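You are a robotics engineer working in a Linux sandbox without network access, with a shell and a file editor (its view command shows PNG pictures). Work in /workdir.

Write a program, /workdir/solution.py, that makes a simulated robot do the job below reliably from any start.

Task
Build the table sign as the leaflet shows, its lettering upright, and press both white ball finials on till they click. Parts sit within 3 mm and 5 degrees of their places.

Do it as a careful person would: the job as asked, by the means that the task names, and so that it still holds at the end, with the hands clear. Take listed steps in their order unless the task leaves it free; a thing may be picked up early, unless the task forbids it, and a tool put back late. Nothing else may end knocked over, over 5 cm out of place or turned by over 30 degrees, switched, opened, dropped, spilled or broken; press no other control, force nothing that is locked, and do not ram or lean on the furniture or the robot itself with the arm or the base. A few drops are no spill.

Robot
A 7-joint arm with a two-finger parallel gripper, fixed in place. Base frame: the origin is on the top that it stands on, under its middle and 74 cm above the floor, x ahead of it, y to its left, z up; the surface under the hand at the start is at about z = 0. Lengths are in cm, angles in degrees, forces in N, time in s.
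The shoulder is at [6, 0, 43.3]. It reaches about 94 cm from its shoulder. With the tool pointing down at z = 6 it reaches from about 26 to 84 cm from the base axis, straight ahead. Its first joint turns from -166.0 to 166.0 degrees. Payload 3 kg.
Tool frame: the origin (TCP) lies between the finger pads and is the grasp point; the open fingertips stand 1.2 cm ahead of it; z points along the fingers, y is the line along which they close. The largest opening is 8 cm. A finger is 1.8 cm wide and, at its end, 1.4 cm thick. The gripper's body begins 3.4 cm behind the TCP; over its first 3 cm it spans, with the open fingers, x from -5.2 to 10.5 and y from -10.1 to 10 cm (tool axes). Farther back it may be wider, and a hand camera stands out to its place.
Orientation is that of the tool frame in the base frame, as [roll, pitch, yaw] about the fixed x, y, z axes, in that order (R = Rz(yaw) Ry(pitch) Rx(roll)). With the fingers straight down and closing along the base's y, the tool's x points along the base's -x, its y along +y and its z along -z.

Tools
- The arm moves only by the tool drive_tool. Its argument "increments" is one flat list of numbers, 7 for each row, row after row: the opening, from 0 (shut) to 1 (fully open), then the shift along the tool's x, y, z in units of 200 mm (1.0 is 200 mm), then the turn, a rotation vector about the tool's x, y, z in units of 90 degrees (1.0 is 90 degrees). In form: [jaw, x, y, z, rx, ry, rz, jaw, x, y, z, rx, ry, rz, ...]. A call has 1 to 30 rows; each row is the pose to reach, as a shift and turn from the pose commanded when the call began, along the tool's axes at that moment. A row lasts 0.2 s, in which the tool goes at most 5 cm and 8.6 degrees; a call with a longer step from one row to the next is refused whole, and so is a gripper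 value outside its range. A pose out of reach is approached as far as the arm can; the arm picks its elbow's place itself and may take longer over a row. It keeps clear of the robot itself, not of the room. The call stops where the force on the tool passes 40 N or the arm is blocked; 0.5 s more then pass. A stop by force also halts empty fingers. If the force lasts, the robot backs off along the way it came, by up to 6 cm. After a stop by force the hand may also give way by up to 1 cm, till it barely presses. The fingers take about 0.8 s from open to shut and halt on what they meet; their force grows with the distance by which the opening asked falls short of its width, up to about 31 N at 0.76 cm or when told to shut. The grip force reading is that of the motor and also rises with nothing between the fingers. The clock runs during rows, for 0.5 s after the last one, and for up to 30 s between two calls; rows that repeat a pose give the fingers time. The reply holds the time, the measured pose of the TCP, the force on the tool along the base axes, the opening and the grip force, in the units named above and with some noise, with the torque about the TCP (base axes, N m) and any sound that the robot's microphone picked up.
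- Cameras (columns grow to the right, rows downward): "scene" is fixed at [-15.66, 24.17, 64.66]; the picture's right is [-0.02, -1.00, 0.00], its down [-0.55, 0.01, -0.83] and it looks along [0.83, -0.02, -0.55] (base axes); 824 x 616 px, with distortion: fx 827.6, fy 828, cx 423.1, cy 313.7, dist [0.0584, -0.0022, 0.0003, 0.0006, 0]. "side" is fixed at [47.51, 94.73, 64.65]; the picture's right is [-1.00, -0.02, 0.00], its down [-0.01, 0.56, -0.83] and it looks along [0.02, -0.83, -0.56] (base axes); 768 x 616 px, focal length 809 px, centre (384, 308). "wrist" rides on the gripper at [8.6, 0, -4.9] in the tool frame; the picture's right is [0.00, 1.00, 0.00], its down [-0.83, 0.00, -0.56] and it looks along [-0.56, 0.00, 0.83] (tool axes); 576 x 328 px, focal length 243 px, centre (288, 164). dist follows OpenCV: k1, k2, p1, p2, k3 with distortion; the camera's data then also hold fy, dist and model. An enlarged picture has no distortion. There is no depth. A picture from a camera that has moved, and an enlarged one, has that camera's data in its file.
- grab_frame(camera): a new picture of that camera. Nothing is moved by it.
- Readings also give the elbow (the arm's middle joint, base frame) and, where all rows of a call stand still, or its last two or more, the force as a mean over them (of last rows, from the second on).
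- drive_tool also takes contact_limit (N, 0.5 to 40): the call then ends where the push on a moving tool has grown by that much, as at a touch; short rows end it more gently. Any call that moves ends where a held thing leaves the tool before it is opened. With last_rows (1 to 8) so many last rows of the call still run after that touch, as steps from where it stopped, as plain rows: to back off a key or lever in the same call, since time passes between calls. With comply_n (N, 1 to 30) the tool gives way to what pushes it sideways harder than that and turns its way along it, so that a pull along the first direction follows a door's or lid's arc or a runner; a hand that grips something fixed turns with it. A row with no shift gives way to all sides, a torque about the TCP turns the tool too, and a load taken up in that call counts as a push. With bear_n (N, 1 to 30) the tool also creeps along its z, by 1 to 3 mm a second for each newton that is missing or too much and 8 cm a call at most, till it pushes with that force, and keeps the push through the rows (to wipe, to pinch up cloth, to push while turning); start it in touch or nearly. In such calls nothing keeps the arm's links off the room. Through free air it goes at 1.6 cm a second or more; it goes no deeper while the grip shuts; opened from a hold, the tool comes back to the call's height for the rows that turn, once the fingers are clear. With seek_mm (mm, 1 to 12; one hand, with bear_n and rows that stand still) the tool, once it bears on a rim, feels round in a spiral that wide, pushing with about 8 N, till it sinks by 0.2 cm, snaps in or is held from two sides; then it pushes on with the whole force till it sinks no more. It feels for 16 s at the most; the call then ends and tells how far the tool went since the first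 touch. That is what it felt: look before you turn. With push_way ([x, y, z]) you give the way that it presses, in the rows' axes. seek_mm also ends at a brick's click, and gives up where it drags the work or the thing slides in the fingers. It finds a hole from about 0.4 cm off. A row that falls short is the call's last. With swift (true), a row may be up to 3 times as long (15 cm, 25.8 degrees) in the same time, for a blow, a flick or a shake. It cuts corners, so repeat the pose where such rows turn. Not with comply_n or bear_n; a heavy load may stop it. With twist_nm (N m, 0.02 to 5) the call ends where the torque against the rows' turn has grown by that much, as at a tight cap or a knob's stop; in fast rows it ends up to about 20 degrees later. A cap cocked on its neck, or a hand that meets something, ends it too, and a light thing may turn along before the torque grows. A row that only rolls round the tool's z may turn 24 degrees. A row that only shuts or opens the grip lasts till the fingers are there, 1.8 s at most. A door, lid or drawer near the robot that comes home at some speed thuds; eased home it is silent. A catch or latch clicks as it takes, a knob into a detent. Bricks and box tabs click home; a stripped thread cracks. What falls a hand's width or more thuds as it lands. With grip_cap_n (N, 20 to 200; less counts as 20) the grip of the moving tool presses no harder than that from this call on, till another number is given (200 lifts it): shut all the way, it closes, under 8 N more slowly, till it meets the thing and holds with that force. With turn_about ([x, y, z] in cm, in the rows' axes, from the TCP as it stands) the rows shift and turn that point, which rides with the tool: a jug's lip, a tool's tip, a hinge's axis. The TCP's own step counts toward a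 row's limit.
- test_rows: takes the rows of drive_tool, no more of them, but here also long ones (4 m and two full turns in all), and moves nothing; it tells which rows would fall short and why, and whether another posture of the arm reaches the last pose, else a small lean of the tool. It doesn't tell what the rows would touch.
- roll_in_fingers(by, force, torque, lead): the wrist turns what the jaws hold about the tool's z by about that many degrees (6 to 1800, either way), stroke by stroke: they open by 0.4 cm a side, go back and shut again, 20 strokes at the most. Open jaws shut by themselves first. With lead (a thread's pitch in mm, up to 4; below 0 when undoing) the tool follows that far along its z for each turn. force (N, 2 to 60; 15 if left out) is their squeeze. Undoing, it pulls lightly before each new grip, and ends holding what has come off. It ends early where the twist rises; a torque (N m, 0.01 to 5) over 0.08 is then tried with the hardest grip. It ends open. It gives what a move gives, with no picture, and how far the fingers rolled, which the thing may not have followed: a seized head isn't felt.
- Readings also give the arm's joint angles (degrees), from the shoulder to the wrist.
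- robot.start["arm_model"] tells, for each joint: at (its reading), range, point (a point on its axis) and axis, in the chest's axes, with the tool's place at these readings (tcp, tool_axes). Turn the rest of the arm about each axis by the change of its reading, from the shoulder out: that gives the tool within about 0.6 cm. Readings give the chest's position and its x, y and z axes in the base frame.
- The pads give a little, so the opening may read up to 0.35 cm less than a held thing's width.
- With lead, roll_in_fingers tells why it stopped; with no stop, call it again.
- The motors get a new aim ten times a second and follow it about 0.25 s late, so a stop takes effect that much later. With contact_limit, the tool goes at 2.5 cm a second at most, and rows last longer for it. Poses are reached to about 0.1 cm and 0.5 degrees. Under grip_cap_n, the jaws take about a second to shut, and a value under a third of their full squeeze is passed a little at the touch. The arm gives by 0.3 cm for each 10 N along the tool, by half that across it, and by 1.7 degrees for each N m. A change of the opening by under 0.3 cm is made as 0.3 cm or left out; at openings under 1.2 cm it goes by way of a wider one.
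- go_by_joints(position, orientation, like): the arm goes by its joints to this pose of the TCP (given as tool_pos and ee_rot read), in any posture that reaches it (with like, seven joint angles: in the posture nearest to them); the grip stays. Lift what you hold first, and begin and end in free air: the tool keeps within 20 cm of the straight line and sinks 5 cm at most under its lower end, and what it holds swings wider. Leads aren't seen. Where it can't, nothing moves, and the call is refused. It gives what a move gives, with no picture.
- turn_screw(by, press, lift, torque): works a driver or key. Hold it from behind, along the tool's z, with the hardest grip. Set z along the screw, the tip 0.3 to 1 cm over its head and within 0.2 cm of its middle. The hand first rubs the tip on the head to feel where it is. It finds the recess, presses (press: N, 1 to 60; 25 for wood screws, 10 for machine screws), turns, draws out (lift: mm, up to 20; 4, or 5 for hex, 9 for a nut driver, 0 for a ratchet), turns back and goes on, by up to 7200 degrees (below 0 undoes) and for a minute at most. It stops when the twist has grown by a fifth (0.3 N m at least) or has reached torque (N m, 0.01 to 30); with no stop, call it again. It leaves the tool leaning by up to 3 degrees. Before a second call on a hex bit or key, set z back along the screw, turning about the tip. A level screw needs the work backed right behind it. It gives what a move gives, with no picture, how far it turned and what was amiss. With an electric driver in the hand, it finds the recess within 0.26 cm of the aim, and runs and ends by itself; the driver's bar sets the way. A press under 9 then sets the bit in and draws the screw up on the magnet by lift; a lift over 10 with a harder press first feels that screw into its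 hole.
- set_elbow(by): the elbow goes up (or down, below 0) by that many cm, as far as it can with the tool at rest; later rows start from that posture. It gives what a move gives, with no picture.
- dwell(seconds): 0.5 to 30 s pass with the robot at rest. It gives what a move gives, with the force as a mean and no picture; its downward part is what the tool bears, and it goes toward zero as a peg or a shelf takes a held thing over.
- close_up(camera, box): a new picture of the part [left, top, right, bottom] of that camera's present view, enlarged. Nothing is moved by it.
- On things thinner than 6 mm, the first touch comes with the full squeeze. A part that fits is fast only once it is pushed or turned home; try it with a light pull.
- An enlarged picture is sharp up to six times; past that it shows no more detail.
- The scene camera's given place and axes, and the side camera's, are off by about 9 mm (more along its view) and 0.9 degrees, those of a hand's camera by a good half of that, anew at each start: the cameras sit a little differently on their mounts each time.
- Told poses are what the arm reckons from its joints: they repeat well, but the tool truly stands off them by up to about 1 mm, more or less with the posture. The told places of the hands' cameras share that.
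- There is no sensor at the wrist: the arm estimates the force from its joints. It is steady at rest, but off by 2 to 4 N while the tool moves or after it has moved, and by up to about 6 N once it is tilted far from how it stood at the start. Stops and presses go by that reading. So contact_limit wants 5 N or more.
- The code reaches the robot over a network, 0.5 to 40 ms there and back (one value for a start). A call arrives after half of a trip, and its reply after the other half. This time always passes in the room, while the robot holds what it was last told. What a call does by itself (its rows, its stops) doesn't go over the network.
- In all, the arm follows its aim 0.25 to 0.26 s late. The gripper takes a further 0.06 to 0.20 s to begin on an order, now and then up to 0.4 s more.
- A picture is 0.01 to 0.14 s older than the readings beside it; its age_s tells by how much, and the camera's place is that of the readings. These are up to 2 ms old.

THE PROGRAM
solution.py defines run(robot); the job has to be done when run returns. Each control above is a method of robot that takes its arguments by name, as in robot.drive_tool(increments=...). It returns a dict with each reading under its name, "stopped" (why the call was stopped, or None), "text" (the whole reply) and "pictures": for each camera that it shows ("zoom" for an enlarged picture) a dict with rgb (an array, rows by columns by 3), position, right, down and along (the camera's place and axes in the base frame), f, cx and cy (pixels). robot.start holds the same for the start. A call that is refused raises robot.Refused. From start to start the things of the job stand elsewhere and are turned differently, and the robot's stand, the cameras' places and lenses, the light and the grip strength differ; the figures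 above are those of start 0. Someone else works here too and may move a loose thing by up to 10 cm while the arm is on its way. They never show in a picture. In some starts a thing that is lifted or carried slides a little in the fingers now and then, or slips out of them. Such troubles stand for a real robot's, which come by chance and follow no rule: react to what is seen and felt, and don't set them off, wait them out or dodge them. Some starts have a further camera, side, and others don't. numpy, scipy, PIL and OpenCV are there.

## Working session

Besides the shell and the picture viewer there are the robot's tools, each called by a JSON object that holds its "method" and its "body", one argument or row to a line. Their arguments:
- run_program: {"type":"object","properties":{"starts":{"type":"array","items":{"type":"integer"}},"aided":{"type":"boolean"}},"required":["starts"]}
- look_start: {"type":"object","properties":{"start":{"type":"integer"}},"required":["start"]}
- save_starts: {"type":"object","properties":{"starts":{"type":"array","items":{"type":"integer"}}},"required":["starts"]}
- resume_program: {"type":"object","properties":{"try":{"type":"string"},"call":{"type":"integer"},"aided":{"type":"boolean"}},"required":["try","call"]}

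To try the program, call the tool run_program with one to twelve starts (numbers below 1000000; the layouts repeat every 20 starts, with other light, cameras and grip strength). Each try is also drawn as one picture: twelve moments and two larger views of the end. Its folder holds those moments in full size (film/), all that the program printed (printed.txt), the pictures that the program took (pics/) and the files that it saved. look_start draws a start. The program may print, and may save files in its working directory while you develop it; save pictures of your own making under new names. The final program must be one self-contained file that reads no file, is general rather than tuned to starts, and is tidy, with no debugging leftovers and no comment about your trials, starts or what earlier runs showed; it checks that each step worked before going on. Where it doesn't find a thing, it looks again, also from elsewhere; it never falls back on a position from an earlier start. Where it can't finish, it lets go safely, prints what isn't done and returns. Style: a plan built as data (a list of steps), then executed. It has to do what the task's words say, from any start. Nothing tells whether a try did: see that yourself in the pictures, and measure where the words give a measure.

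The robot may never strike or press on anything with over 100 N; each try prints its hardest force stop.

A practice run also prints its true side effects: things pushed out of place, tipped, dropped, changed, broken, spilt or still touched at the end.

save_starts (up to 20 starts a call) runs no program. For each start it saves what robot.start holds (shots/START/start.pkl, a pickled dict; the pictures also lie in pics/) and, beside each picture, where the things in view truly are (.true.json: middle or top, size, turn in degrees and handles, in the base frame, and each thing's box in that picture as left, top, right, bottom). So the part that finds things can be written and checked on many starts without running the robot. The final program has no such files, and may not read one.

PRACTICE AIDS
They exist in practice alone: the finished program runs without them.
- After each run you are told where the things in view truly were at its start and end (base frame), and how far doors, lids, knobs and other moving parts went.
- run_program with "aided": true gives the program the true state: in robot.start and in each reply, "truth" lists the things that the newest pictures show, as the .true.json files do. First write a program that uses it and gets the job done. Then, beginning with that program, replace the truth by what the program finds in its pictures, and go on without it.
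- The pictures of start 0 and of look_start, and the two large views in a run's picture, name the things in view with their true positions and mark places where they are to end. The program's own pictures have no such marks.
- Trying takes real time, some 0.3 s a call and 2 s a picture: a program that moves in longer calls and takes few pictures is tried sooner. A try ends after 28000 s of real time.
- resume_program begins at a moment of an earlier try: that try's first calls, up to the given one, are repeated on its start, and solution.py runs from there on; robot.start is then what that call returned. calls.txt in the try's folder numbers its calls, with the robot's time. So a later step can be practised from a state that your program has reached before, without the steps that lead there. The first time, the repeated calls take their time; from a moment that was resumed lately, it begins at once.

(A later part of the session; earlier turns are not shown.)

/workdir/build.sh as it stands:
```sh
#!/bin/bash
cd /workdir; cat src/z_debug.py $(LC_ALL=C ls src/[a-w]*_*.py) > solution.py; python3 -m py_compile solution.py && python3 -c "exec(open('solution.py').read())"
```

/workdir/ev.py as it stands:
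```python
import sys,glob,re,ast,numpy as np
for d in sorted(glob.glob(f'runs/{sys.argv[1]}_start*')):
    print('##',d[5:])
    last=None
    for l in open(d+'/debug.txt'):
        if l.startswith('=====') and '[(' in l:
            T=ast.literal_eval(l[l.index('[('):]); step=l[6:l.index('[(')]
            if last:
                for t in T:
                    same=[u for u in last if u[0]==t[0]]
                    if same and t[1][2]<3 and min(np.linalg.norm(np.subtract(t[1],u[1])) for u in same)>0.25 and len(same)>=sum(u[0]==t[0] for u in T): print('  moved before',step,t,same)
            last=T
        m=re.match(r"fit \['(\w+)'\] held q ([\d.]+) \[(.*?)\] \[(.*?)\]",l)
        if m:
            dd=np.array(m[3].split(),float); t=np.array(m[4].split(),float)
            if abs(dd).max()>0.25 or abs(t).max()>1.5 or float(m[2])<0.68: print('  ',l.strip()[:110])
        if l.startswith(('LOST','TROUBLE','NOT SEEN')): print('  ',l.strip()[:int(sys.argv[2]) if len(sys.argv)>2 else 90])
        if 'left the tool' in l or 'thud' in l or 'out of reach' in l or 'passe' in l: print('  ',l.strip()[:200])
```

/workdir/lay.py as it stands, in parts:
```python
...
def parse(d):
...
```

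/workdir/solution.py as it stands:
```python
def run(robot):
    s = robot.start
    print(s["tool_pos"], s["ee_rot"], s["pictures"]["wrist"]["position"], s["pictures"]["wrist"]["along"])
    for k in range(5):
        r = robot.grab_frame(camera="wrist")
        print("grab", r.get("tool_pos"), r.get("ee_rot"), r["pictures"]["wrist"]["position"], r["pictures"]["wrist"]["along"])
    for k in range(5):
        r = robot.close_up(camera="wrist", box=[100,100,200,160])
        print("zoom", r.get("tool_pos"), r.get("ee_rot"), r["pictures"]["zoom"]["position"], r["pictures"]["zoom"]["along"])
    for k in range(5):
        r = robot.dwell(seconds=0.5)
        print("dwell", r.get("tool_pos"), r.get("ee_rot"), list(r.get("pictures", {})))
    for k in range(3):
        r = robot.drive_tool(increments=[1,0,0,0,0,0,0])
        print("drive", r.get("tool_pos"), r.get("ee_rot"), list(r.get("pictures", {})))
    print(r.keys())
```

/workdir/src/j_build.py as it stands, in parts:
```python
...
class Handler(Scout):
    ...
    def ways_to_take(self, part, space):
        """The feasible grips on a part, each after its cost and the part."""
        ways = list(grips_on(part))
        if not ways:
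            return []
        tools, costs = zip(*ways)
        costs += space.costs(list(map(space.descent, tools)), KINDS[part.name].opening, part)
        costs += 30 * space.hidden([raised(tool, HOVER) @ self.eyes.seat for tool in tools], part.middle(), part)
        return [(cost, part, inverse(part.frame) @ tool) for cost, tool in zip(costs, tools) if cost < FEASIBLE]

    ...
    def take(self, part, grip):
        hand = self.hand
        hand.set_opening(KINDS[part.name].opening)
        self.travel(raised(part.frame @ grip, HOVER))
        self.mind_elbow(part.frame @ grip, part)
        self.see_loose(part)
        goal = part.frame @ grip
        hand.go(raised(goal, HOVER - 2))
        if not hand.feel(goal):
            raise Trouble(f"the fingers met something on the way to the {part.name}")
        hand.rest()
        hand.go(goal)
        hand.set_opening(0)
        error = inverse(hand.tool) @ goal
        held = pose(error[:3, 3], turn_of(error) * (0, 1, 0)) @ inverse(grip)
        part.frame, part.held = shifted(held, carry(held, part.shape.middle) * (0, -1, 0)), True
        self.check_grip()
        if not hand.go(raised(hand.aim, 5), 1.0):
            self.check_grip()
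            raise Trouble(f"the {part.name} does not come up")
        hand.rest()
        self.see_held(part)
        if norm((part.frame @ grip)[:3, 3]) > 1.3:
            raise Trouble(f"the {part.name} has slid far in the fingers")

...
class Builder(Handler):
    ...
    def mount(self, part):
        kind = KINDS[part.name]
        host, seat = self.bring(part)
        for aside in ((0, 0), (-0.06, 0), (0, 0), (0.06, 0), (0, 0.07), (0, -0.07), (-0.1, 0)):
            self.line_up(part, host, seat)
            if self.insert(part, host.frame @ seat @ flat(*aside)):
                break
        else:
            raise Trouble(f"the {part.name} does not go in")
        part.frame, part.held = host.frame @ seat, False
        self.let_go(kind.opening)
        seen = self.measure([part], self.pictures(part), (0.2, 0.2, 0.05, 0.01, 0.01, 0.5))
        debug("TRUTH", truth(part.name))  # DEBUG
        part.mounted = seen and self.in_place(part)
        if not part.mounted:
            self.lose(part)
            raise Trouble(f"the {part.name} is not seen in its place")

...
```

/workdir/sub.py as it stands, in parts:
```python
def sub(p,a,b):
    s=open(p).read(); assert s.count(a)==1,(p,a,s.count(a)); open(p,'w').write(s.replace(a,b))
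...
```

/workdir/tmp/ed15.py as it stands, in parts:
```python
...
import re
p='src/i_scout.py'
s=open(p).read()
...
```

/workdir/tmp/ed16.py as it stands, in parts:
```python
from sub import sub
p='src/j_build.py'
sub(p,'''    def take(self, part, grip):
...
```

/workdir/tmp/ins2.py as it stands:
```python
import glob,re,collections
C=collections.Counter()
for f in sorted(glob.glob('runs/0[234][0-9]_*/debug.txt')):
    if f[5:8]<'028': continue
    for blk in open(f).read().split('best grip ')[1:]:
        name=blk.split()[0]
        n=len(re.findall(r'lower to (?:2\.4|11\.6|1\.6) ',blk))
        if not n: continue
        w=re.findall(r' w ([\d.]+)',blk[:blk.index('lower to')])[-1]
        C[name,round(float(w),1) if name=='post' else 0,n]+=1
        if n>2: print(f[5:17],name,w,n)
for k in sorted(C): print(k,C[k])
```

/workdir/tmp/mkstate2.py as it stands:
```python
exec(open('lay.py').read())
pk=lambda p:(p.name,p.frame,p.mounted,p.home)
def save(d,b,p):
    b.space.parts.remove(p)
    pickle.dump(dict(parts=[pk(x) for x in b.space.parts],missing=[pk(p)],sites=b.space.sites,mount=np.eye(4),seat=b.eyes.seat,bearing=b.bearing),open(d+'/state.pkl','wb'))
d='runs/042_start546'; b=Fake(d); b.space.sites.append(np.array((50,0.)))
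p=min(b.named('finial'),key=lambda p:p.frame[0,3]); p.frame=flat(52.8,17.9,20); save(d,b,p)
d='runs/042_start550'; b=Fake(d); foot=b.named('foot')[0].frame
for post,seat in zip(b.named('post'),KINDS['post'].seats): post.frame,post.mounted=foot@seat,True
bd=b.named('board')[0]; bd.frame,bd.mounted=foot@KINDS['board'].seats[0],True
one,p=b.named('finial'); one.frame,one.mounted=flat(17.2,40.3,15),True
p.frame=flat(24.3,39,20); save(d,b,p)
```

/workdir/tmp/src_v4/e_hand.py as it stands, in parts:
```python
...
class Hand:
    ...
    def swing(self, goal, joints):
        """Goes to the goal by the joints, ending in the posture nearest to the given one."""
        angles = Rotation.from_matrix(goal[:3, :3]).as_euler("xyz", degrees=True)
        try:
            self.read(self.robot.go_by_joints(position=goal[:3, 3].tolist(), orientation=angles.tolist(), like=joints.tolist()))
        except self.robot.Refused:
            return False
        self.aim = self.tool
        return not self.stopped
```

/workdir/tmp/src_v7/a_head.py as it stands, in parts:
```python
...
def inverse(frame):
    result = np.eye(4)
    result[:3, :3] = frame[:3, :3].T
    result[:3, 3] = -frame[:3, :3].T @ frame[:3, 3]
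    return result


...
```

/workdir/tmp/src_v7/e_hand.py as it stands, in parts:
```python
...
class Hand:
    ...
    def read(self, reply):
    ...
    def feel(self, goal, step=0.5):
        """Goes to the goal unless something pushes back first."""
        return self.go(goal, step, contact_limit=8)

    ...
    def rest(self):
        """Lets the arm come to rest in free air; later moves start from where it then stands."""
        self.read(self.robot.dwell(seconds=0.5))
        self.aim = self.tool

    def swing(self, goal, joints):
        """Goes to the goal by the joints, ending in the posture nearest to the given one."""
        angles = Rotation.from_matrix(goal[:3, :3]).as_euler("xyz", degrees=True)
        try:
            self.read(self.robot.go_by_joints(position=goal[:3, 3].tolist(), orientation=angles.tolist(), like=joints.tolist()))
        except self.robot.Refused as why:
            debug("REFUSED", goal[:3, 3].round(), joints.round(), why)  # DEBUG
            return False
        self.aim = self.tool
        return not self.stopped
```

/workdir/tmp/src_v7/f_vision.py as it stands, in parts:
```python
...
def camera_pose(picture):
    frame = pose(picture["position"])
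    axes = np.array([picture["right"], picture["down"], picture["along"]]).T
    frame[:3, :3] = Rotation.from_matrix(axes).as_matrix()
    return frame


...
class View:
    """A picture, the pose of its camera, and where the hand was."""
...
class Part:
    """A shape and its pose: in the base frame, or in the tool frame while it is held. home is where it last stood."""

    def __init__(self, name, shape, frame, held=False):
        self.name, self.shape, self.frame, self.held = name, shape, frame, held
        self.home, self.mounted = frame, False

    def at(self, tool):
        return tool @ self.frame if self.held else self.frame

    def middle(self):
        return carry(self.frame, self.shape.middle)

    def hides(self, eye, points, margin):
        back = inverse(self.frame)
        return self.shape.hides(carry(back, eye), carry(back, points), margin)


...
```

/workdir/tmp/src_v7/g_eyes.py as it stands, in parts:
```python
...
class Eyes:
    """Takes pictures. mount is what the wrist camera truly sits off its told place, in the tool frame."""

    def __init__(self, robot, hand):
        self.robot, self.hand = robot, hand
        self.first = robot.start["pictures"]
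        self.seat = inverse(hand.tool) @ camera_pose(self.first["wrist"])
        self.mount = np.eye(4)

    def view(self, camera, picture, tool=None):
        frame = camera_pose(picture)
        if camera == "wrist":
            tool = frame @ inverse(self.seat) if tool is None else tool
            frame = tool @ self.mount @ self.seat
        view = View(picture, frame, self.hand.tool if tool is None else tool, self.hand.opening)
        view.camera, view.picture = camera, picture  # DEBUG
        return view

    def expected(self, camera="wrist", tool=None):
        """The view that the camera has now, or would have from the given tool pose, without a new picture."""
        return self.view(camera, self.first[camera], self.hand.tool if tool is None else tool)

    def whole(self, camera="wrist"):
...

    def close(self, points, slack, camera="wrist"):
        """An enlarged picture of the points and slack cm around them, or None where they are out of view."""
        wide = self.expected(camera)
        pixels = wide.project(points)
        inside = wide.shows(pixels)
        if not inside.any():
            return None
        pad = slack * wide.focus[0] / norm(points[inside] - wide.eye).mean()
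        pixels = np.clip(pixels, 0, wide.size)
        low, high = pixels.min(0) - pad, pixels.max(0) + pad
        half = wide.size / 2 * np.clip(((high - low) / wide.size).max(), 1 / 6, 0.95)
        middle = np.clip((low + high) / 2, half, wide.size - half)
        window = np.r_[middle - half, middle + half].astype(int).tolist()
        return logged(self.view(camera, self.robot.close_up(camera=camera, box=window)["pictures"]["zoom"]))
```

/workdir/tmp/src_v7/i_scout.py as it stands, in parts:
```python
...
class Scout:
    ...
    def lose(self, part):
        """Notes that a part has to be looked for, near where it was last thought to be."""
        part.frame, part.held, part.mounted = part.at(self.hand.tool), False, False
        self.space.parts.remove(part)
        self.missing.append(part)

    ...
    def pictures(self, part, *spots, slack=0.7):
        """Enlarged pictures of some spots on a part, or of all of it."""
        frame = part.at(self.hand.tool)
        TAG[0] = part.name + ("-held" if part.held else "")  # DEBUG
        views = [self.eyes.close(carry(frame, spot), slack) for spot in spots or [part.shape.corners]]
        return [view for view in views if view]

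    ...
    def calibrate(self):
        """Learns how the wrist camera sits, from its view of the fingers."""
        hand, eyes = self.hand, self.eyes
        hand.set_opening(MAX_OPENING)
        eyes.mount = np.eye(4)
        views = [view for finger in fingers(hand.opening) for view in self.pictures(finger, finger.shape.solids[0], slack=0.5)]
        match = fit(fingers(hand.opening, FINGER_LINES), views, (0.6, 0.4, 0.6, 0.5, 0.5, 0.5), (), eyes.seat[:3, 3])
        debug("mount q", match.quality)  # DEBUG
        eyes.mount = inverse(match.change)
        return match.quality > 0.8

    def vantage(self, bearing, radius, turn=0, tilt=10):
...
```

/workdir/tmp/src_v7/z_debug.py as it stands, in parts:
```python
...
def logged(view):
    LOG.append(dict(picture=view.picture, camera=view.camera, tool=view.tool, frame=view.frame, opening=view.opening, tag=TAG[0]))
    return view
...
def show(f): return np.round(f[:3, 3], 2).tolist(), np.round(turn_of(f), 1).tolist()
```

View /workdir/runs/045_start552/film.png

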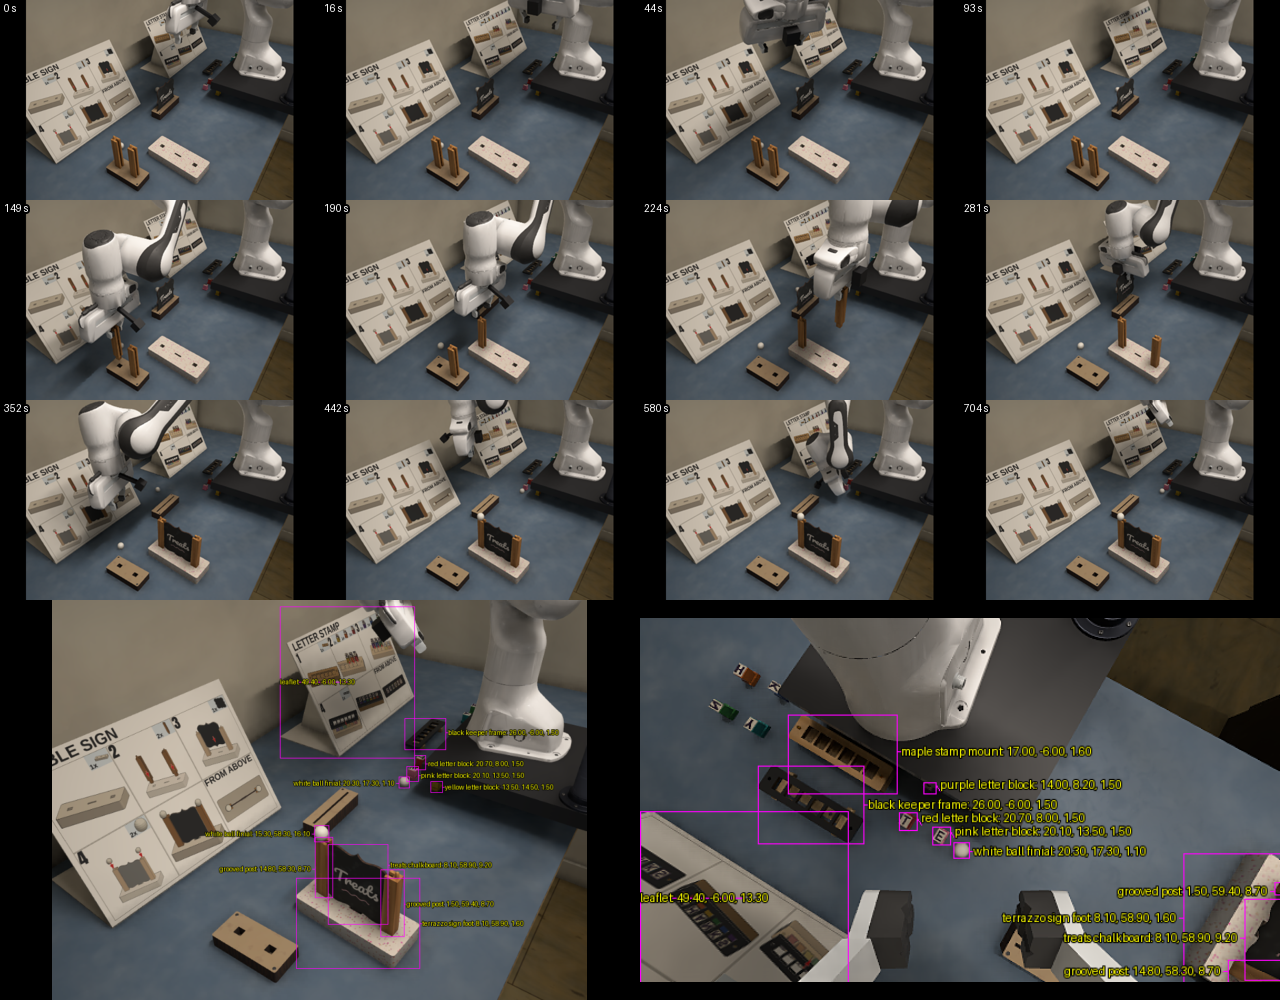

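```bash
cd /workdir && cat > tmp/ed17.py <<'EOF'
from sub import sub
sub('src/g_eyes.py','''    """Takes pictures. mount is what the wrist camera truly sits off its told place, in the tool frame."""''',
'''    """Takes pictures, with the arm at rest. seat is the wrist camera's pose in the tool frame."""''')
sub('src/g_eyes.py','''        self.seat = inverse(hand.tool) @ camera_pose(self.first["wrist"])
        self.mount = np.eye(4)

    def view(self, camera, picture, tool=None):
        frame = camera_pose(picture)
        if camera == "wrist":
            tool = frame @ inverse(self.seat) if tool is None else tool
            frame = tool @ self.mount @ self.seat
        view = View(picture, frame, self.hand.tool if tool is None else tool, self.hand.opening)
        view.camera, view.picture = camera, picture  # DEBUG
        return view

    def expected(self, camera="wrist", tool=None):
        """The view that the camera has now, or would have from the given tool pose, without a new picture."""
        return self.view(camera, self.first[camera], self.hand.tool if tool is None else tool)
''','''        self.seat = inverse(hand.tool) @ camera_pose(self.first["wrist"])

    def view(self, camera, picture):
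        frame = self.hand.tool @ self.seat if camera == "wrist" else camera_pose(picture)
        view = View(picture, frame, self.hand.tool, self.hand.opening)
        view.camera, view.picture = camera, picture  # DEBUG
        return view
''')
sub('src/g_eyes.py','''    def close(self, points, slack, camera="wrist"):
        """An enlarged picture of the points and slack cm around them, or None where they are out of view."""
        wide = self.expected(camera)
''','''    def close(self, points, slack):
        """An enlarged wrist picture of the points and slack cm around them, or None where they are out of view."""
        wide = self.view("wrist", self.first["wrist"])
''')
sub('src/g_eyes.py','''logged(self.view(camera, self.robot.close_up(camera=camera, box=window)["pictures"]["zoom"]))''',
'''logged(self.view("wrist", self.robot.close_up(camera="wrist", box=window)["pictures"]["zoom"]))''')
sub('src/i_scout.py','''        eyes.mount = np.eye(4)
''','')
sub('src/i_scout.py','''        eyes.mount = inverse(match.change)
        return match.quality > 0.8
''','''        if match.quality > 0.8:
            eyes.seat = inverse(match.change) @ eyes.seat
        return match.quality > 0.8
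''')
sub('src/f_vision.py','''    """A shape and its pose: in the base frame, or in the tool frame while it is held. home is where it last stood."""
''','''    """A shape and its pose: in the base frame, or in the tool frame while it is held.

    home is where it last stood; bumps are the lines of closing along which the fingers met something there.
    """
''')
sub('src/f_vision.py','''        self.home, self.mounted = frame, False
''','''        self.home, self.mounted, self.bumps = frame, False, []
''')
sub('src/i_scout.py','''        part.frame, part.held, part.mounted = part.at(self.hand.tool), False, False
''','''        part.frame, part.held, part.mounted, part.bumps = part.at(self.hand.tool), False, False, []
''')
sub('src/j_build.py','''        return [(cost, part, inverse(part.frame) @ tool) for cost''','''        costs += sum(30 * (np.array(tools)[:, :3, 1] @ closing) ** 4 for closing in part.bumps)
        return [(cost, part, inverse(part.frame) @ tool) for cost''')
sub('src/j_build.py','''        if not hand.feel(goal):
            raise''','''        if not hand.feel(goal):
            part.bumps.append(goal[:3, 1])
            raise''')
sub('src/j_build.py','''((0, 0), (-0.06, 0), (0, 0), (0.06, 0), (0, 0.07), (0, -0.07), (-0.1, 0))''','''((0, 0), (0, 0), (0.1, 0), (-0.1, 0), (0, 0.1), (0, -0.1))''')
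EOF
PYTHONPATH=. python3 tmp/ed17.py && ./build.sh && grep -n "expected\|\.mount\b" src/*.py lay.py off.py res.py tmp/mkstate2.py; for f in runs/0{28,29,36,38,42,45}_*/printed.txt; do if grep -q "Not done" $f; then echo "== $f"; sort $f | uniq -c | sort -rn | cut -c1-200| head -5; fi; done
```

```text
src/j_build.py:405:                self.mount(part)
res.py:21:    b.space.sites=list(STATE['sites']); b.eyes.mount=STATE['mount']; b.eyes.seat=STATE['seat']; b.bearing=STATE['bearing']
== runs/028_start211/printed.txt
     10 Setback while trying to stand the second post in the foot: the post is not as it was seen.
      5 Setback while trying to stand the first post in the foot: the post is not as it was seen.
      1 Not done: stand the second post in the foot; slide the board down the grooves; put the first finial on; have the first finial click home; put the second finial on; have the second finial click
== runs/029_start214/printed.txt
     10 Setback while trying to find the foot, the posts and the board: the arm cannot get its elbow on top.
      1 Not done: find the foot, the posts and the board; find the finials; keep the finials within reach; stand the first post in the foot; stand the second post in the foot; slide the board down the
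== runs/029_start222/printed.txt
      7 Setback while trying to put the second finial on: there is no free way for the arm.
      3 Setback while trying to put the second finial on: the arm met something on its way.
      1 Setback while trying to put the first finial on: the finial is not in the fingers.
      1 Not done: put the second finial on; have the second finial click home; check the finished sign.
== runs/036_start222/printed.txt
      9 Setback while trying to stand the second post in the foot: the hand has no room to move the post.
      1 Setback while trying to stand the second post in the foot: the post does not come up.
      1 Not done: stand the second post in the foot; slide the board down the grooves; put the first finial on; have the first finial click home; put the second finial on; have the second finial click
== runs/036_start500/printed.txt
      9 Setback while trying to slide the board down the grooves: the hand has no room to take and mount the board.
      1 Setback while trying to stand the first post in the foot: the post is not in the fingers.
      1 Setback while trying to slide the board down the grooves: the board is not in the fingers.
      1 Not done: slide the board down the grooves; put the first finial on; have the first finial click home; put the second finial on; have the second finial click home; check the finished sign.
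== runs/038_start536/printed.txt
      6 Setback while trying to stand the second post in the foot: the hand has no room to take and mount the post.
      2 Setback while trying to stand the second post in the foot: the post is not in the fingers.
      1 Setback while trying to stand the second post in the foot: the post has slid far in the fingers.
      1 Setback while trying to stand the second post in the foot: the post does not come up.
      1 Not done: stand the second post in the foot; slide the board down the grooves; put the first finial on; have the first finial click home; put the second finial on; have the second finial click
== runs/042_start546/printed.txt
     10 Setback while trying to put the first finial on: the arm met something on its way.
      1 Setback while trying to keep the finials within reach: the finial is not in the fingers.
      1 Not done: put the first finial on; have the first finial click home; put the second finial on; have the second finial click home; check the finished sign.
== runs/045_start552/printed.txt
      9 Setback while trying to put the second finial on: the fingers met something on the way to the finial.
      1 Setback while trying to put the second finial on: the finial is not in the fingers.
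      1 Not done: put the second finial on; have the second finial click home; check the finished sign.
== runs/045_start556/printed.txt
      9 Setback while trying to put the first finial on: the finial could not be found again.
      1 Setback while trying to put the first finial on: the finial is not in the fingers.
      1 Not done: put the first finial on; have the first finial click home; put the second finial on; have the second finial click home; check the finished sign.
```

{"method": "run_program", "body": {
  "starts": [554,570,571,572,573,574,575,576,577,578,579,580]
}}

```text
start 554: the program ran to its end; ended at 512 s after 331 calls; force stops 0; side effects: none; picture: runs/047_start554/film.png
truly, at the start (base frame, cm): terrazzo sign foot middle [13.2, 44.3, 1.6], turned -160.0 degrees; grooved post middle [15.3, 77.5, 8.0], turned 0.0 degrees; grooved post middle [21.7, 77.5, 8.0], turned 0.0 degrees; treats chalkboard middle [27.5, 42.0, 7.2], turned -90.0 degrees; white ball finial middle [10.3, 80.2, 1.1], turned -124.0 degrees; white ball finial middle [1.4, 54.8, 1.1], turned 15.0 degrees; leaflet middle [49.4, -1.0, 13.3], turned -90.0 degrees; pink letter block middle [20.3, 19.0, 1.5], turned -90.0 degrees
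truly, at the end (base frame, cm): terrazzo sign foot middle [13.2, 44.3, 1.6], turned -160.0 degrees; grooved post middle [7.0, 42.1, 8.7], turned -161.0 degrees; grooved post middle [19.5, 46.6, 8.7], turned 19.0 degrees; treats chalkboard middle [13.2, 44.4, 9.2], turned -160.0 degrees; white ball finial middle [20.0, 46.8, 16.1], turned -40.0 degrees; white ball finial middle [6.5, 41.9, 16.1], turned -56.0 degrees; yellow letter block middle [13.5, 19.5, 1.5], turned 0.0 degrees; pink letter block middle [20.3, 19.0, 1.5], turned -90.0 degrees
The sign is built.

start 570: the program ran to its end; ended at 1079 s after 697 calls; force stops 0; side effects: none; picture: runs/047_start570/film.png
truly, at the start (base frame, cm): terrazzo sign foot middle [10.1, 40.0, 1.6], turned 2.0 degrees; grooved post middle [15.3, 62.5, 8.0], turned 0.0 degrees; grooved post middle [21.7, 62.5, 8.0], turned 0.0 degrees; treats chalkboard middle [27.5, 27.0, 7.2], turned -90.0 degrees; white ball finial middle [39.3, 32.0, 1.1], turned 172.0 degrees; white ball finial middle [12.3, 58.3, 1.1], turned 10.0 degrees; leaflet middle [44.2, 59.0, 13.3], turned -89.0 degrees
truly, at the end (base frame, cm): terrazzo sign foot middle [10.1, 40.0, 1.6], turned 2.0 degrees; grooved post middle [16.7, 40.2, 8.7], turned 2.0 degrees; grooved post middle [3.5, 39.8, 8.7], turned -179.0 degrees; treats chalkboard middle [10.1, 40.0, 9.2], turned -178.0 degrees; white ball finial middle [3.0, 39.8, 16.1], turned -139.0 degrees; white ball finial middle [17.2, 40.2, 16.1], turned -47.0 degrees
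Setback while trying to stand the first post in the foot: the post has slid far in the fingers.
Setback while trying to stand the first post in the foot: the post is not in the fingers.
Setback while trying to stand the first post in the foot: there is no free way for the arm.
Setback while trying to stand the first post in the foot: the post has slid far in the fingers.
Setback while trying to stand the first post in the foot: the post is not in the fingers.
Setback while trying to slide the board down the grooves: the board has slid far in the fingers.
The sign is built.

start 571: the program ran to its end; ended at 500 s after 329 calls; force stops 0; side effects: none; picture: runs/047_start571/film.png
truly, at the start (base frame, cm): terrazzo sign foot middle [2.3, 70.7, 1.6], turned 115.0 degrees; grooved post middle [15.3, 72.5, 8.0], turned 0.0 degrees; grooved post middle [21.7, 72.5, 8.0], turned 0.0 degrees; treats chalkboard middle [27.5, 37.0, 7.2], turned -90.0 degrees; white ball finial middle [36.7, 38.2, 1.1], turned -58.0 degrees; white ball finial middle [6.1, 44.2, 1.1], turned -39.0 degrees; yellow letter block middle [13.5, 14.5, 1.5], turned 0.0 degrees
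truly, at the end (base frame, cm): terrazzo sign foot middle [2.3, 70.7, 1.6], turned 115.0 degrees; grooved post middle [5.2, 64.7, 8.7], turned -66.0 degrees; grooved post middle [-0.5, 76.8, 8.7], turned 116.0 degrees; treats chalkboard middle [2.4, 70.7, 9.2], turned -65.0 degrees; white ball finial middle [-0.7, 77.2, 16.1], turned -152.0 degrees; white ball finial middle [5.4, 64.2, 16.1], turned -15.0 degrees
The sign is built.

start 572: the program ran to its end; ended at 504 s after 333 calls; force stops 0; side effects: none; picture: runs/047_start572/film.png
truly, at the start (base frame, cm): terrazzo sign foot middle [8.1, 58.8, 1.6], turned 175.0 degrees; grooved post middle [15.3, 72.5, 8.0], turned 0.0 degrees; grooved post middle [21.7, 72.5, 8.0], turned 0.0 degrees; treats chalkboard middle [27.5, 37.0, 7.2], turned -90.0 degrees; white ball finial middle [38.3, 27.7, 1.1], turned -143.0 degrees; white ball finial middle [28.4, 64.8, 1.1], turned -31.0 degrees; leaflet middle [49.5, 60.7, 13.3], turned -94.0 degrees; pink letter block middle [20.3, 14.0, 1.5], turned -90.0 degrees; yellow letter block middle [13.5, 14.5, 1.5], turned 0.0 degrees; red letter block middle [20.7, 8.0, 1.5], turned 90.0 degrees
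truly, at the end (base frame, cm): terrazzo sign foot middle [8.1, 58.8, 1.6], turned 175.0 degrees; grooved post middle [1.5, 59.4, 8.7], turned 176.0 degrees; grooved post middle [14.8, 58.3, 8.7], turned -7.0 degrees; treats chalkboard middle [8.1, 58.9, 9.2], turned 175.0 degrees; white ball finial middle [1.0, 59.4, 16.1], turned -171.0 degrees; white ball finial middle [15.3, 58.2, 16.1], turned 142.0 degrees; leaflet middle [49.5, 60.7, 13.3], turned -94.0 degrees
The sign is built.

start 573: the program ran to its end; ended at 567 s after 361 calls; force stops 0; side effects: none; picture: runs/047_start573/film.png
truly, at the start (base frame, cm): terrazzo sign foot middle [20.3, 46.2, 1.6], turned 81.0 degrees; grooved post middle [15.3, 72.5, 8.0], turned 0.0 degrees; grooved post middle [21.7, 72.5, 8.0], turned 0.0 degrees; treats chalkboard middle [27.5, 37.0, 7.2], turned -90.0 degrees; white ball finial middle [21.3, 67.1, 1.1], turned 154.0 degrees; white ball finial middle [6.2, 55.1, 1.1], turned -136.0 degrees; yellow letter block middle [13.5, 14.5, 1.5], turned 0.0 degrees; pink letter block middle [20.3, 14.0, 1.5], turned -90.0 degrees; purple letter block middle [14.0, 8.2, 1.5], turned -90.0 degrees; red letter block middle [20.7, 8.0, 1.5], turned 90.0 degrees
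truly, at the end (base frame, cm): terrazzo sign foot middle [20.3, 46.2, 1.6], turned 81.0 degrees; grooved post middle [21.3, 52.8, 8.7], turned 81.0 degrees; grooved post middle [19.3, 39.6, 8.7], turned -99.0 degrees; treats chalkboard middle [20.3, 46.2, 9.2], turned 81.0 degrees; white ball finial middle [21.4, 53.3, 16.1], turned 50.0 degrees; white ball finial middle [19.2, 39.1, 16.1], turned -144.0 degrees
Setback while trying to put the second finial on: the finial is not where it was seen.
The sign is built.

start 574: the program ran to its end; ended at 641 s after 416 calls; force stops 0; side effects: none; picture: runs/047_start574/film.png
truly, at the start (base frame, cm): terrazzo sign foot middle [13.2, 44.3, 1.6], turned -160.0 degrees; grooved post middle [15.3, 77.5, 8.0], turned 0.0 degrees; grooved post middle [21.7, 77.5, 8.0], turned 0.0 degrees; treats chalkboard middle [27.5, 42.0, 7.2], turned -90.0 degrees; white ball finial middle [10.3, 80.2, 1.1], turned -124.0 degrees; white ball finial middle [1.4, 54.8, 1.1], turned 15.0 degrees; leaflet middle [49.4, -1.0, 13.3], turned -90.0 degrees; pink letter block middle [20.3, 19.0, 1.5], turned -90.0 degrees; red letter block middle [20.7, 13.0, 1.5], turned 90.0 degrees; yellow letter block middle [13.5, 19.5, 1.5], turned 0.0 degrees
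truly, at the end (base frame, cm): terrazzo sign foot middle [13.2, 44.3, 1.6], turned -160.0 degrees; grooved post middle [7.0, 42.0, 8.7], turned -161.0 degrees; grooved post middle [19.5, 46.6, 8.7], turned 20.0 degrees; treats chalkboard middle [13.3, 44.3, 9.2], turned -160.0 degrees; white ball finial middle [20.0, 46.8, 16.1], turned -71.0 degrees; white ball finial middle [6.5, 41.9, 16.1], turned -55.0 degrees; pink letter block middle [20.3, 19.0, 1.5], turned -90.0 degrees; yellow letter block middle [13.5, 19.5, 1.5], turned 0.0 degrees
Setback while trying to stand the second post in the foot: the post is not in the fingers.
Setback while trying to stand the second post in the foot: the post is not in the fingers.
The sign is built.

start 575: the program ran to its end; ended at 499 s after 318 calls; force stops 0; side effects: none; picture: runs/047_start575/film.png
truly, at the start (base frame, cm): terrazzo sign foot middle [14.0, 46.7, 1.6], turned 175.0 degrees; grooved post middle [15.3, 62.5, 8.0], turned 0.0 degrees; grooved post middle [21.7, 62.5, 8.0], turned 0.0 degrees; treats chalkboard middle [27.5, 27.0, 7.2], turned -90.0 degrees; white ball finial middle [29.1, 47.8, 1.1], turned 19.0 degrees; white ball finial middle [-0.6, 45.0, 1.1], turned -21.0 degrees; leaflet middle [47.0, 50.4, 13.3], turned -98.0 degrees
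truly, at the end (base frame, cm): terrazzo sign foot middle [14.0, 46.7, 1.6], turned 175.0 degrees; grooved post middle [7.4, 47.2, 8.7], turned 176.0 degrees; grooved post middle [20.6, 46.2, 8.7], turned -5.0 degrees; treats chalkboard middle [14.0, 46.7, 9.2], turned 175.0 degrees; white ball finial middle [21.1, 46.1, 16.1], turned 41.0 degrees; white ball finial middle [6.9, 47.3, 16.1], turned -175.0 degrees; leaflet middle [47.0, 50.4, 13.3], turned -98.0 degrees
The sign is built.

start 576: the program ran to its end; ended at 504 s after 317 calls; force stops 0; side effects: none; picture: runs/047_start576/film.png
truly, at the start (base frame, cm): terrazzo sign foot middle [25.0, 56.6, 1.6], turned -158.0 degrees; grooved post middle [15.3, 72.5, 8.0], turned 0.0 degrees; grooved post middle [21.7, 72.5, 8.0], turned 0.0 degrees; treats chalkboard middle [27.5, 37.0, 7.2], turned -90.0 degrees; white ball finial middle [4.5, 61.0, 1.1], turned 61.0 degrees; white ball finial middle [10.1, 46.5, 1.1], turned -44.0 degrees; pink letter block middle [20.3, 14.0, 1.5], turned -90.0 degrees; leaflet middle [49.5, 65.4, 13.3], turned -94.0 degrees; leaflet middle [49.4, -6.0, 13.3], turned -90.0 degrees; red letter block middle [20.7, 8.0, 1.5], turned 90.0 degrees
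truly, at the end (base frame, cm): terrazzo sign foot middle [25.0, 56.7, 1.6], turned -158.0 degrees; grooved post middle [31.2, 59.1, 8.7], turned 22.0 degrees; grooved post middle [18.8, 54.2, 8.7], turned -159.0 degrees; treats chalkboard middle [25.0, 56.6, 9.2], turned -158.0 degrees; white ball finial middle [18.4, 54.0, 16.1], turned -82.0 degrees; white ball finial middle [31.6, 59.3, 16.1], turned -22.0 degrees; leaflet middle [49.5, 65.4, 13.3], turned -94.0 degrees
The sign is built.

start 577: the program ran to its end; ended at 528 s after 336 calls; force stops 0; side effects: none; picture: runs/047_start577/film.png
truly, at the start (base frame, cm): terrazzo sign foot middle [3.2, 58.8, 1.6], turned 86.0 degrees; grooved post middle [15.3, 72.5, 8.0], turned 0.0 degrees; grooved post middle [21.7, 72.5, 8.0], turned 0.0 degrees; treats chalkboard middle [27.5, 37.0, 7.2], turned -90.0 degrees; white ball finial middle [19.7, 40.2, 1.1], turned 32.0 degrees; white ball finial middle [13.5, 56.0, 1.1], turned 158.0 degrees
truly, at the end (base frame, cm): terrazzo sign foot middle [3.2, 58.8, 1.6], turned 86.0 degrees; grooved post middle [2.7, 52.1, 8.7], turned -94.0 degrees; grooved post middle [3.6, 65.4, 8.7], turned 87.0 degrees; treats chalkboard middle [3.2, 58.8, 9.2], turned -94.0 degrees; white ball finial middle [2.7, 51.6, 16.1], turned -34.0 degrees; white ball finial middle [3.7, 65.9, 16.1], turned 41.0 degrees
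The sign is built.

start 578: the program ran to its end; ended at 527 s after 319 calls; force stops 0; side effects: none; picture: runs/047_start578/film.png
truly, at the start (base frame, cm): terrazzo sign foot middle [14.0, 51.0, 1.6], turned 19.0 degrees; grooved post middle [15.3, 67.5, 8.0], turned 0.0 degrees; grooved post middle [21.7, 67.5, 8.0], turned 0.0 degrees; treats chalkboard middle [27.5, 32.0, 7.2], turned -90.0 degrees; white ball finial middle [16.7, 37.9, 1.1], turned -175.0 degrees; white ball finial middle [21.1, 38.6, 1.1], turned 81.0 degrees
truly, at the end (base frame, cm): terrazzo sign foot middle [14.0, 51.0, 1.6], turned 19.0 degrees; grooved post middle [20.3, 53.2, 8.7], turned 19.0 degrees; grooved post middle [7.7, 48.8, 8.7], turned -160.0 degrees; treats chalkboard middle [14.0, 51.0, 9.2], turned -161.0 degrees; white ball finial middle [7.2, 48.7, 16.1], turned 175.0 degrees; white ball finial middle [20.7, 53.3, 16.1], turned -51.0 degrees; leaflet middle [39.5, 69.9, 13.3], turned -82.0 degrees
The sign is built.

start 579: the program ran to its end; ended at 889 s after 545 calls; force stops 0; side effects: none; picture: runs/047_start579/film.png
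truly, at the start (base frame, cm): terrazzo sign foot middle [9.6, 42.2, 1.6], turned -58.0 degrees; grooved post middle [15.3, 67.5, 8.0], turned 0.0 degrees; grooved post middle [21.7, 67.5, 8.0], turned 0.0 degrees; treats chalkboard middle [27.5, 32.0, 7.2], turned -90.0 degrees; white ball finial middle [32.4, 57.4, 1.1], turned -10.0 degrees; white ball finial middle [24.0, 36.3, 1.1], turned -76.0 degrees; leaflet middle [49.4, 51.7, 13.3], turned -90.0 degrees
truly, at the end (base frame, cm): terrazzo sign foot middle [9.6, 42.2, 1.6], turned -58.0 degrees; grooved post middle [6.1, 47.8, 8.7], turned 122.0 degrees; grooved post middle [13.0, 36.5, 8.7], turned -58.0 degrees; treats chalkboard middle [9.5, 42.2, 9.2], turned -58.0 degrees; white ball finial middle [13.3, 36.1, 16.1], turned 139.0 degrees; white ball finial middle [5.8, 48.2, 16.1], turned -134.0 degrees
Setback while trying to stand the first post in the foot: the post is not in the fingers.
Setback while trying to put the first finial on: the finial is not where it was seen.
The sign is built.

start 580: the program ran to its end; ended at 481 s after 317 calls; force stops 0; side effects: none; picture: runs/047_start580/film.png
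truly, at the start (base frame, cm): terrazzo sign foot middle [52.2, 25.7, 1.6], turned 105.0 degrees; grooved post middle [69.2, 40.4, 8.0], turned -45.0 degrees; grooved post middle [73.7, 35.9, 8.0], turned -45.0 degrees; treats chalkboard middle [52.7, 6.7, 7.2], turned -135.0 degrees; white ball finial middle [39.9, 17.5, 1.1], turned 147.0 degrees; white ball finial middle [67.5, 28.8, 1.1], turned 121.0 degrees
truly, at the end (base frame, cm): terrazzo sign foot middle [52.2, 25.7, 1.6], turned 105.0 degrees; grooved post middle [50.5, 32.2, 8.7], turned 104.0 degrees; grooved post middle [53.9, 19.3, 8.7], turned -75.0 degrees; treats chalkboard middle [52.2, 25.8, 9.2], turned -76.0 degrees; white ball finial middle [50.4, 32.6, 16.1], turned -170.0 degrees; white ball finial middle [54.0, 18.8, 16.1], turned -163.0 degrees; leaflet middle [77.7, 8.7, 13.3], turned -132.0 degrees
The sign is built.
```

```bash
cd /workdir && rm -rf tmp/src_v8 && cp -r src tmp/src_v8 && python3 ev.py 047 2>&1 | tail -14 | cut -c1-200; sed -i 's/0\[234\]\[0-9\]_\*/047_*/' tmp/ins2.py; python3 tmp/ins2.py; grep -n "TROUBLE\|best grip\|set aside\|EXAMINED\|heard: thud" runs/047_start570/debug.txt | cut -c1-200
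```

```text
   TROUBLE the post is not in the fingers
   t 210.6 p [21.74, 77.45, 18.02] F [1.0, -0.2, -0.8] w 0.0 q [75, 66, 7, 50, -8, 64, -8] ['stopped in row 1: the held thing left the tool; the commanded pose is now the measured one']
   t 281.3 p [21.78, 77.52, 17.72] F [0.4, 0.8, -0.6] w 0.0 q [78, 67, 0, 49, 0, 64, 78] ['stopped in row 6: the held thing left the tool; the commanded pose is now the measured one']
   TROUBLE the post is not in the fingers
## 047_start575
## 047_start576
## 047_start577
## 047_start578
## 047_start579
   t 145.2 p [10.16, 56.65, 31.8] F [-0.3, 1.7, 1.1] w 0.0 q [41, 22, 49, 114, -22, 61, 25] ['heard: thud', 'stopped in row 17: the held thing left the tool; the commanded pose is now the measured one
   TROUBLE the post is not in the fingers
   TROUBLE the finial is not where it was seen
## 047_start580
   fit ['board'] held q 0.89 [ 0.09  0.02 -0.44] [ 0.1 -1.1 -0. ] -> ([52.62, 6.71, 12.66], [0.4, -1.0, 45.1]) n3
('board', 0, 1) 12
('finial', 0, 1) 24
('post', 1.8, 1) 19
('post', 2.2, 1) 4
('post', 2.2, 2) 1
81:best grip post 5.2 ([0.0, 0.0, 12.1], [122.0, -122.0, 10.7])
105:TROUBLE the post has slid far in the fingers  
153:EXAMINED post q 0.92 [15.23 62.47  7.84] lean 0 [(0, 403)] 
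154:best grip post 7.2 ([0.0, 0.0, 12.1], [-122.0, 122.0, 10.7])
178:   t 248.4 p [10.3, 52.14, 32.76] F [0.4, 1.8, 0.3] w 0.0 q [86, 4, -1, 130, 4, 47, -102] ['heard: thud', 'stopped in row 19: the held thing left the tool; the commanded pose is now the measured o
180:TROUBLE the post is not in the fingers  
263:EXAMINED post q 0.94 [ 2.99 53.06  0.7 ] lean 90 [(90, 381), (90, 491), (90, 554)] 
264:best grip post inf False
266:set aside 41 pick slant 0 handle 10.1 put slant 90 lean 90 -> 0
296:TROUBLE there is no free way for the arm  
340:EXAMINED post q 0.90 [ 2.97 53.12  0.73] lean 90 [(90, 541)] 
341:best grip post inf False
343:set aside 34 pick slant 0 handle 10.1 put slant 90 lean 90 -> 0
404:EXAMINED post q 0.91 [-0.36 52.61  7.15] lean 0 [(0, 431)] 
405:best grip post 9.3 ([0.0, 0.0, 12.1], [177.3, 0.0, 31.3])
430:TROUBLE the post has slid far in the fingers  
438:TROUBLE the post is not in the fingers  
476:EXAMINED post q 0.89 [15.19 62.44  7.84] lean 0 [(0, 363)] 
477:best grip post 10.6 ([0.0, 0.0, 12.1], [-122.0, -122.0, -10.7])
545:best grip post 4.4 ([-0.0, 0.0, 12.1], [122.0, -122.0, 10.7])
607:best grip board 8.8 ([0.0, 0.0, 4.3], [-0.0, -170.0, -0.0])
627:TROUBLE the board has slid far in the fingers  
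670:EXAMINED board q 0.91 [27.08 27.59  7.09] lean 4 [(4, 596)] 
672:best grip board 9.4 ([0.0, 0.0, 4.3], [-0.0, -170.0, -0.0])
748:best grip finial 5.8 ([0.0, 0.0, 1.59], [85.6, -148.2, 7.5])
809:best grip finial 12.3 ([0.0, 0.0, 1.69], [-81.0, -140.4, -14.3])
```

```bash
cd /workdir && sed -n 264,310p runs/047_start570/debug.txt | cut -c1-250
```

```text
best grip post inf False
free spot [42. 20.  0.] 11.015806340425787 1.0
set aside 41 pick slant 0 handle 10.1 put slant 90 lean 90 -> 0
   t 355.3 p [2.28, 52.5, 25.66] F [-0.7, 1.9, 0.7] w 4.16 q [88, 13, 2, 131, 30, 41, 66] 
route level 0 lack -0.3 gap 0.6 [[96.0, 39.0, 0.0, 125.0, 0.0, 16.0, 95.0]]
   t 357.5 p [0.14, 53.14, 7.55] F [-0.4, 0.5, 0.8] w 4.16 q [103, 39, -5, 125, 11, 17, 88] 
   t 358.5 p [0.18, 53.14, 7.57] F [0.2, 0.8, 0.2] w 4.16 q [103, 39, -5, 125, 11, 17, 88] 
   t 359.6 p [0.23, 53.06, 7.48] F [-0.1, 0.5, 0.3] w 4.16 q [103, 39, -5, 125, 11, 17, 88] 
   t 360.6 p [0.23, 53.06, 7.48] F [-0.1, 0.5, 0.4] w 4.16 q [103, 39, -5, 125, 11, 17, 88] 
   t 361.4 p [0.17, 53.0, 7.45] F [1.3, 0.3, 0.4] w 4.16 q [102, 39, -5, 125, 11, 17, 87] 
   t 362.4 p [0.17, 52.99, 7.44] F [1.4, 0.4, 0.4] w 4.16 q [102, 39, -5, 125, 11, 17, 87] 
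elbow 0.6 0.6
fit ['post']  q 0.86 [-0.02 -0.   -0.09] [0.  0.3 0. ] -> ([10.27, 53.15, 0.82], [-69.0, -69.4, 70.3]) n270 L42
   t 363.7 p [0.18, 52.98, 5.42] F [-0.2, -0.3, 0.7] w 4.16 q [102, 42, -4, 124, 12, 15, 87] 
   t 365.9 p [0.24, 53.03, 1.45] F [0.0, 1.3, 0.0] w 4.16 q [101, 48, -3, 120, 12, 12, 86] 
   t 366.9 p [0.22, 53.02, 1.45] F [0.0, 1.3, 0.1] w 4.16 q [101, 48, -3, 120, 12, 12, 86] 
   t 367.6 p [0.14, 52.95, 1.45] F [-0.2, 0.9, 0.6] w 4.16 q [100, 48, -2, 120, 12, 12, 86] 
   t 369.3 p [0.12, 52.96, 1.38] F [1.1, 0.5, 0.8] w 2.13 q [101, 48, -3, 120, 12, 12, 86] 
   t 370.8 p [0.14, 52.99, 6.38] F [0.0, 0.0, 0.0] w 2.13 q [102, 40, -4, 125, 12, 16, 87] 
   t 371.9 p [0.14, 52.99, 6.37] F [-0.1, -0.1, 0.1] w 2.13 q [102, 40, -4, 124, 12, 16, 87] 
fit ['post'] held q 0.90 [-0.04  0.06  0.02] [-0.  -0.4 -0.4] -> ([10.33, 53.12, 5.77], [-69.0, -69.7, 70.1]) n258 L44
TRUTH 
route level 36 lack 1.6 gap -2.6 [[92.0, 75.0, -41.0, 159.0, -161.0, 127.0, 53.0]]
   t 375.5 p [0.08, 52.95, 18.89] F [-0.5, 0.3, 0.9] w 2.13 q [105, 22, -8, 130, 8, 28, 90] 
   t 377.1 p [0.03, 52.93, 31.39] F [0.3, 0.7, -0.3] w 2.13 q [105, 7, -9, 129, 2, 45, 94] 
   t 378.4 p [0.02, 52.9, 41.98] F [-0.3, 0.1, -0.5] w 2.13 q [104, -2, -7, 122, 0, 60, 96] 
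   t 379.4 p [-0.0, 52.92, 42.02] F [-0.2, 0.4, -0.5] w 2.13 q [104, -2, -7, 122, 0, 60, 96] 
   t 382.4 p [9.3, 37.85, 42.03] F [0.1, 1.1, -0.3] w 2.13 q [85, -23, 0, 142, 0, 71, 0] 
route level 36 lack 1.8 gap -2.7 [[92.0, 75.0, -41.0, 159.0, -161.0, 127.0, 53.0]]
   t 384.2 p [9.3, 37.85, 42.01] F [0.0, 1.1, -0.4] w 2.13 q [85, -23, 0, 142, 0, 71, 0] 
   t 384.9 p [9.3, 37.84, 42.01] F [0.2, 1.1, -0.5] w 2.13 q [85, -23, 0, 142, 0, 71, 0] 
route level 36 lack 1.8 gap -2.7 [[92.0, 75.0, -41.0, 159.0, -161.0, 127.0, 53.0]]
TROUBLE there is no free way for the arm  
   t 386.5 p [9.31, 37.85, 43.11] F [0.6, 0.1, -0.2] w 2.13 q [85, -23, 0, 141, 0, 72, 0] 
   t 387.2 p [9.3, 37.84, 44.08] F [0.4, 0.6, 0.3] w 2.13 q [85, -24, 0, 140, 0, 74, 0] 
   t 388.0 p [9.3, 37.81, 45.02] F [0.0, -1.2, -0.6] w 2.13 q [85, -24, 0, 139, 0, 75, 0] 
   t 389.0 p [9.29, 37.8, 44.98] F [0.0, -1.1, -0.5] w 2.13 q [85, -24, 0, 139, 0, 75, 0] 
route level 20 lack -0.2 gap 0.6 [[96.0, 38.0, 0.0, 126.0, 3.0, 17.0, 93.0]]
   t 392.7 p [0.02, 53.05, 22.85] F [0.2, -0.2, -0.1] w 2.13 q [86, 17, 10, 131, -4, 33, 98] 
   t 393.7 p [0.04, 53.05, 22.87] F [-0.3, 0.0, 0.2] w 2.13 q [86, 17, 10, 131, -4, 33, 98] 
   t 395.7 p [0.1, 53.02, 7.72] F [0.8, 0.2, 0.3] w 2.13 q [91, 38, 4, 126, -6, 17, 100] 
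   t 396.7 p [0.09, 53.03, 7.75] F [0.9, 0.2, 0.2] w 2.13 q [91, 38, 4, 126, -6, 17, 100] 
   t 397.4 p [0.1, 53.06, 7.62] F [-0.2, 0.1, -0.1] w 2.13 q [91, 38, 4, 125, -6, 16, 100] 
   t 398.4 p [0.1, 53.06, 7.63] F [-0.2, 0.0, -0.1] w 2.13 q [91, 38, 4, 126, -6, 16, 100] 
   t 403.2 p [0.08, 53.11, 1.69] F [-0.7, -0.6, 5.5] w 2.13 q [93, 48, 2, 121, -6, 12, 100] 
   t 405.2 p [0.12, 53.12, 1.68] F [0.3, -0.6, 0.6] w 4.23 q [93, 48, 2, 121, -6, 12, 100] 
   t 406.5 p [0.1, 52.99, 7.47] F [-0.2, 0.7, -0.1] w 4.23 q [91, 39, 4, 125, -6, 17, 99] 
```

```bash
cd /workdir && cat > final.py <<'EOF'
import re,glob,ast,collections
text=''.join(open(f).read() for f in sorted(glob.glob('src/[a-w]*_*.py')))
text=''.join(l for l in text.splitlines(True) if not l.rstrip().endswith('# DEBUG'))
text=re.sub(r'return logged\((.*)\)\n',r'return \1\n',text)
text=text.replace('except self.robot.Refused as why:','except self.robot.Refused:')
open('solution.py','w').write(text)
compile(text,'s','exec'); exec(text,{})
for w in ('debug','DEBUG','TAG','truth','logged','show(','LOG','open('):
    if w in text: print('LEFT',w)
names=collections.Counter(re.findall(r'[A-Za-z_]\w*',text))
tree=ast.parse(text)
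defs=[n.name for n in ast.walk(tree) if isinstance(n,(ast.FunctionDef,ast.ClassDef))]
defs+=[t.id for n in ast.walk(tree) if isinstance(n,ast.Assign) for x in n.targets for t in ast.walk(x) if isinstance(t,ast.Name)]
defs+=[t.attr for n in ast.walk(tree) if isinstance(n,ast.Assign) for x in n.targets for t in ast.walk(x) if isinstance(t,ast.Attribute)]
print('once:',sorted({d for d in defs if names[d]<2}))
for fn in ast.walk(tree):
    if isinstance(fn,ast.FunctionDef):
        st={n.id for n in ast.walk(fn) if isinstance(n,ast.Name) and isinstance(n.ctx,ast.Store)}|{a.arg for a in fn.args.args}
        ld={n.id for n in ast.walk(fn) if isinstance(n,ast.Name) and isinstance(n.ctx,ast.Load)}
        if st-ld-{'_','self'}: print(fn.name,'unused',st-ld-{'_','self'})
L=text.splitlines(); print(len(L),'lines; longest',max(map(len,L)), 'over120',sum(len(l)>120 for l in L))
EOF
python3 final.py; awk 'length>120 {print FILENAME": "FNR": "length}' solution.py | wc -l; python3 -c "import pyflakes" 2>&1 | tail -1
```

```text
once: []
1822 lines; longest 129 over120 21
21
ModuleNotFoundError: No module named 'pyflakes'
```

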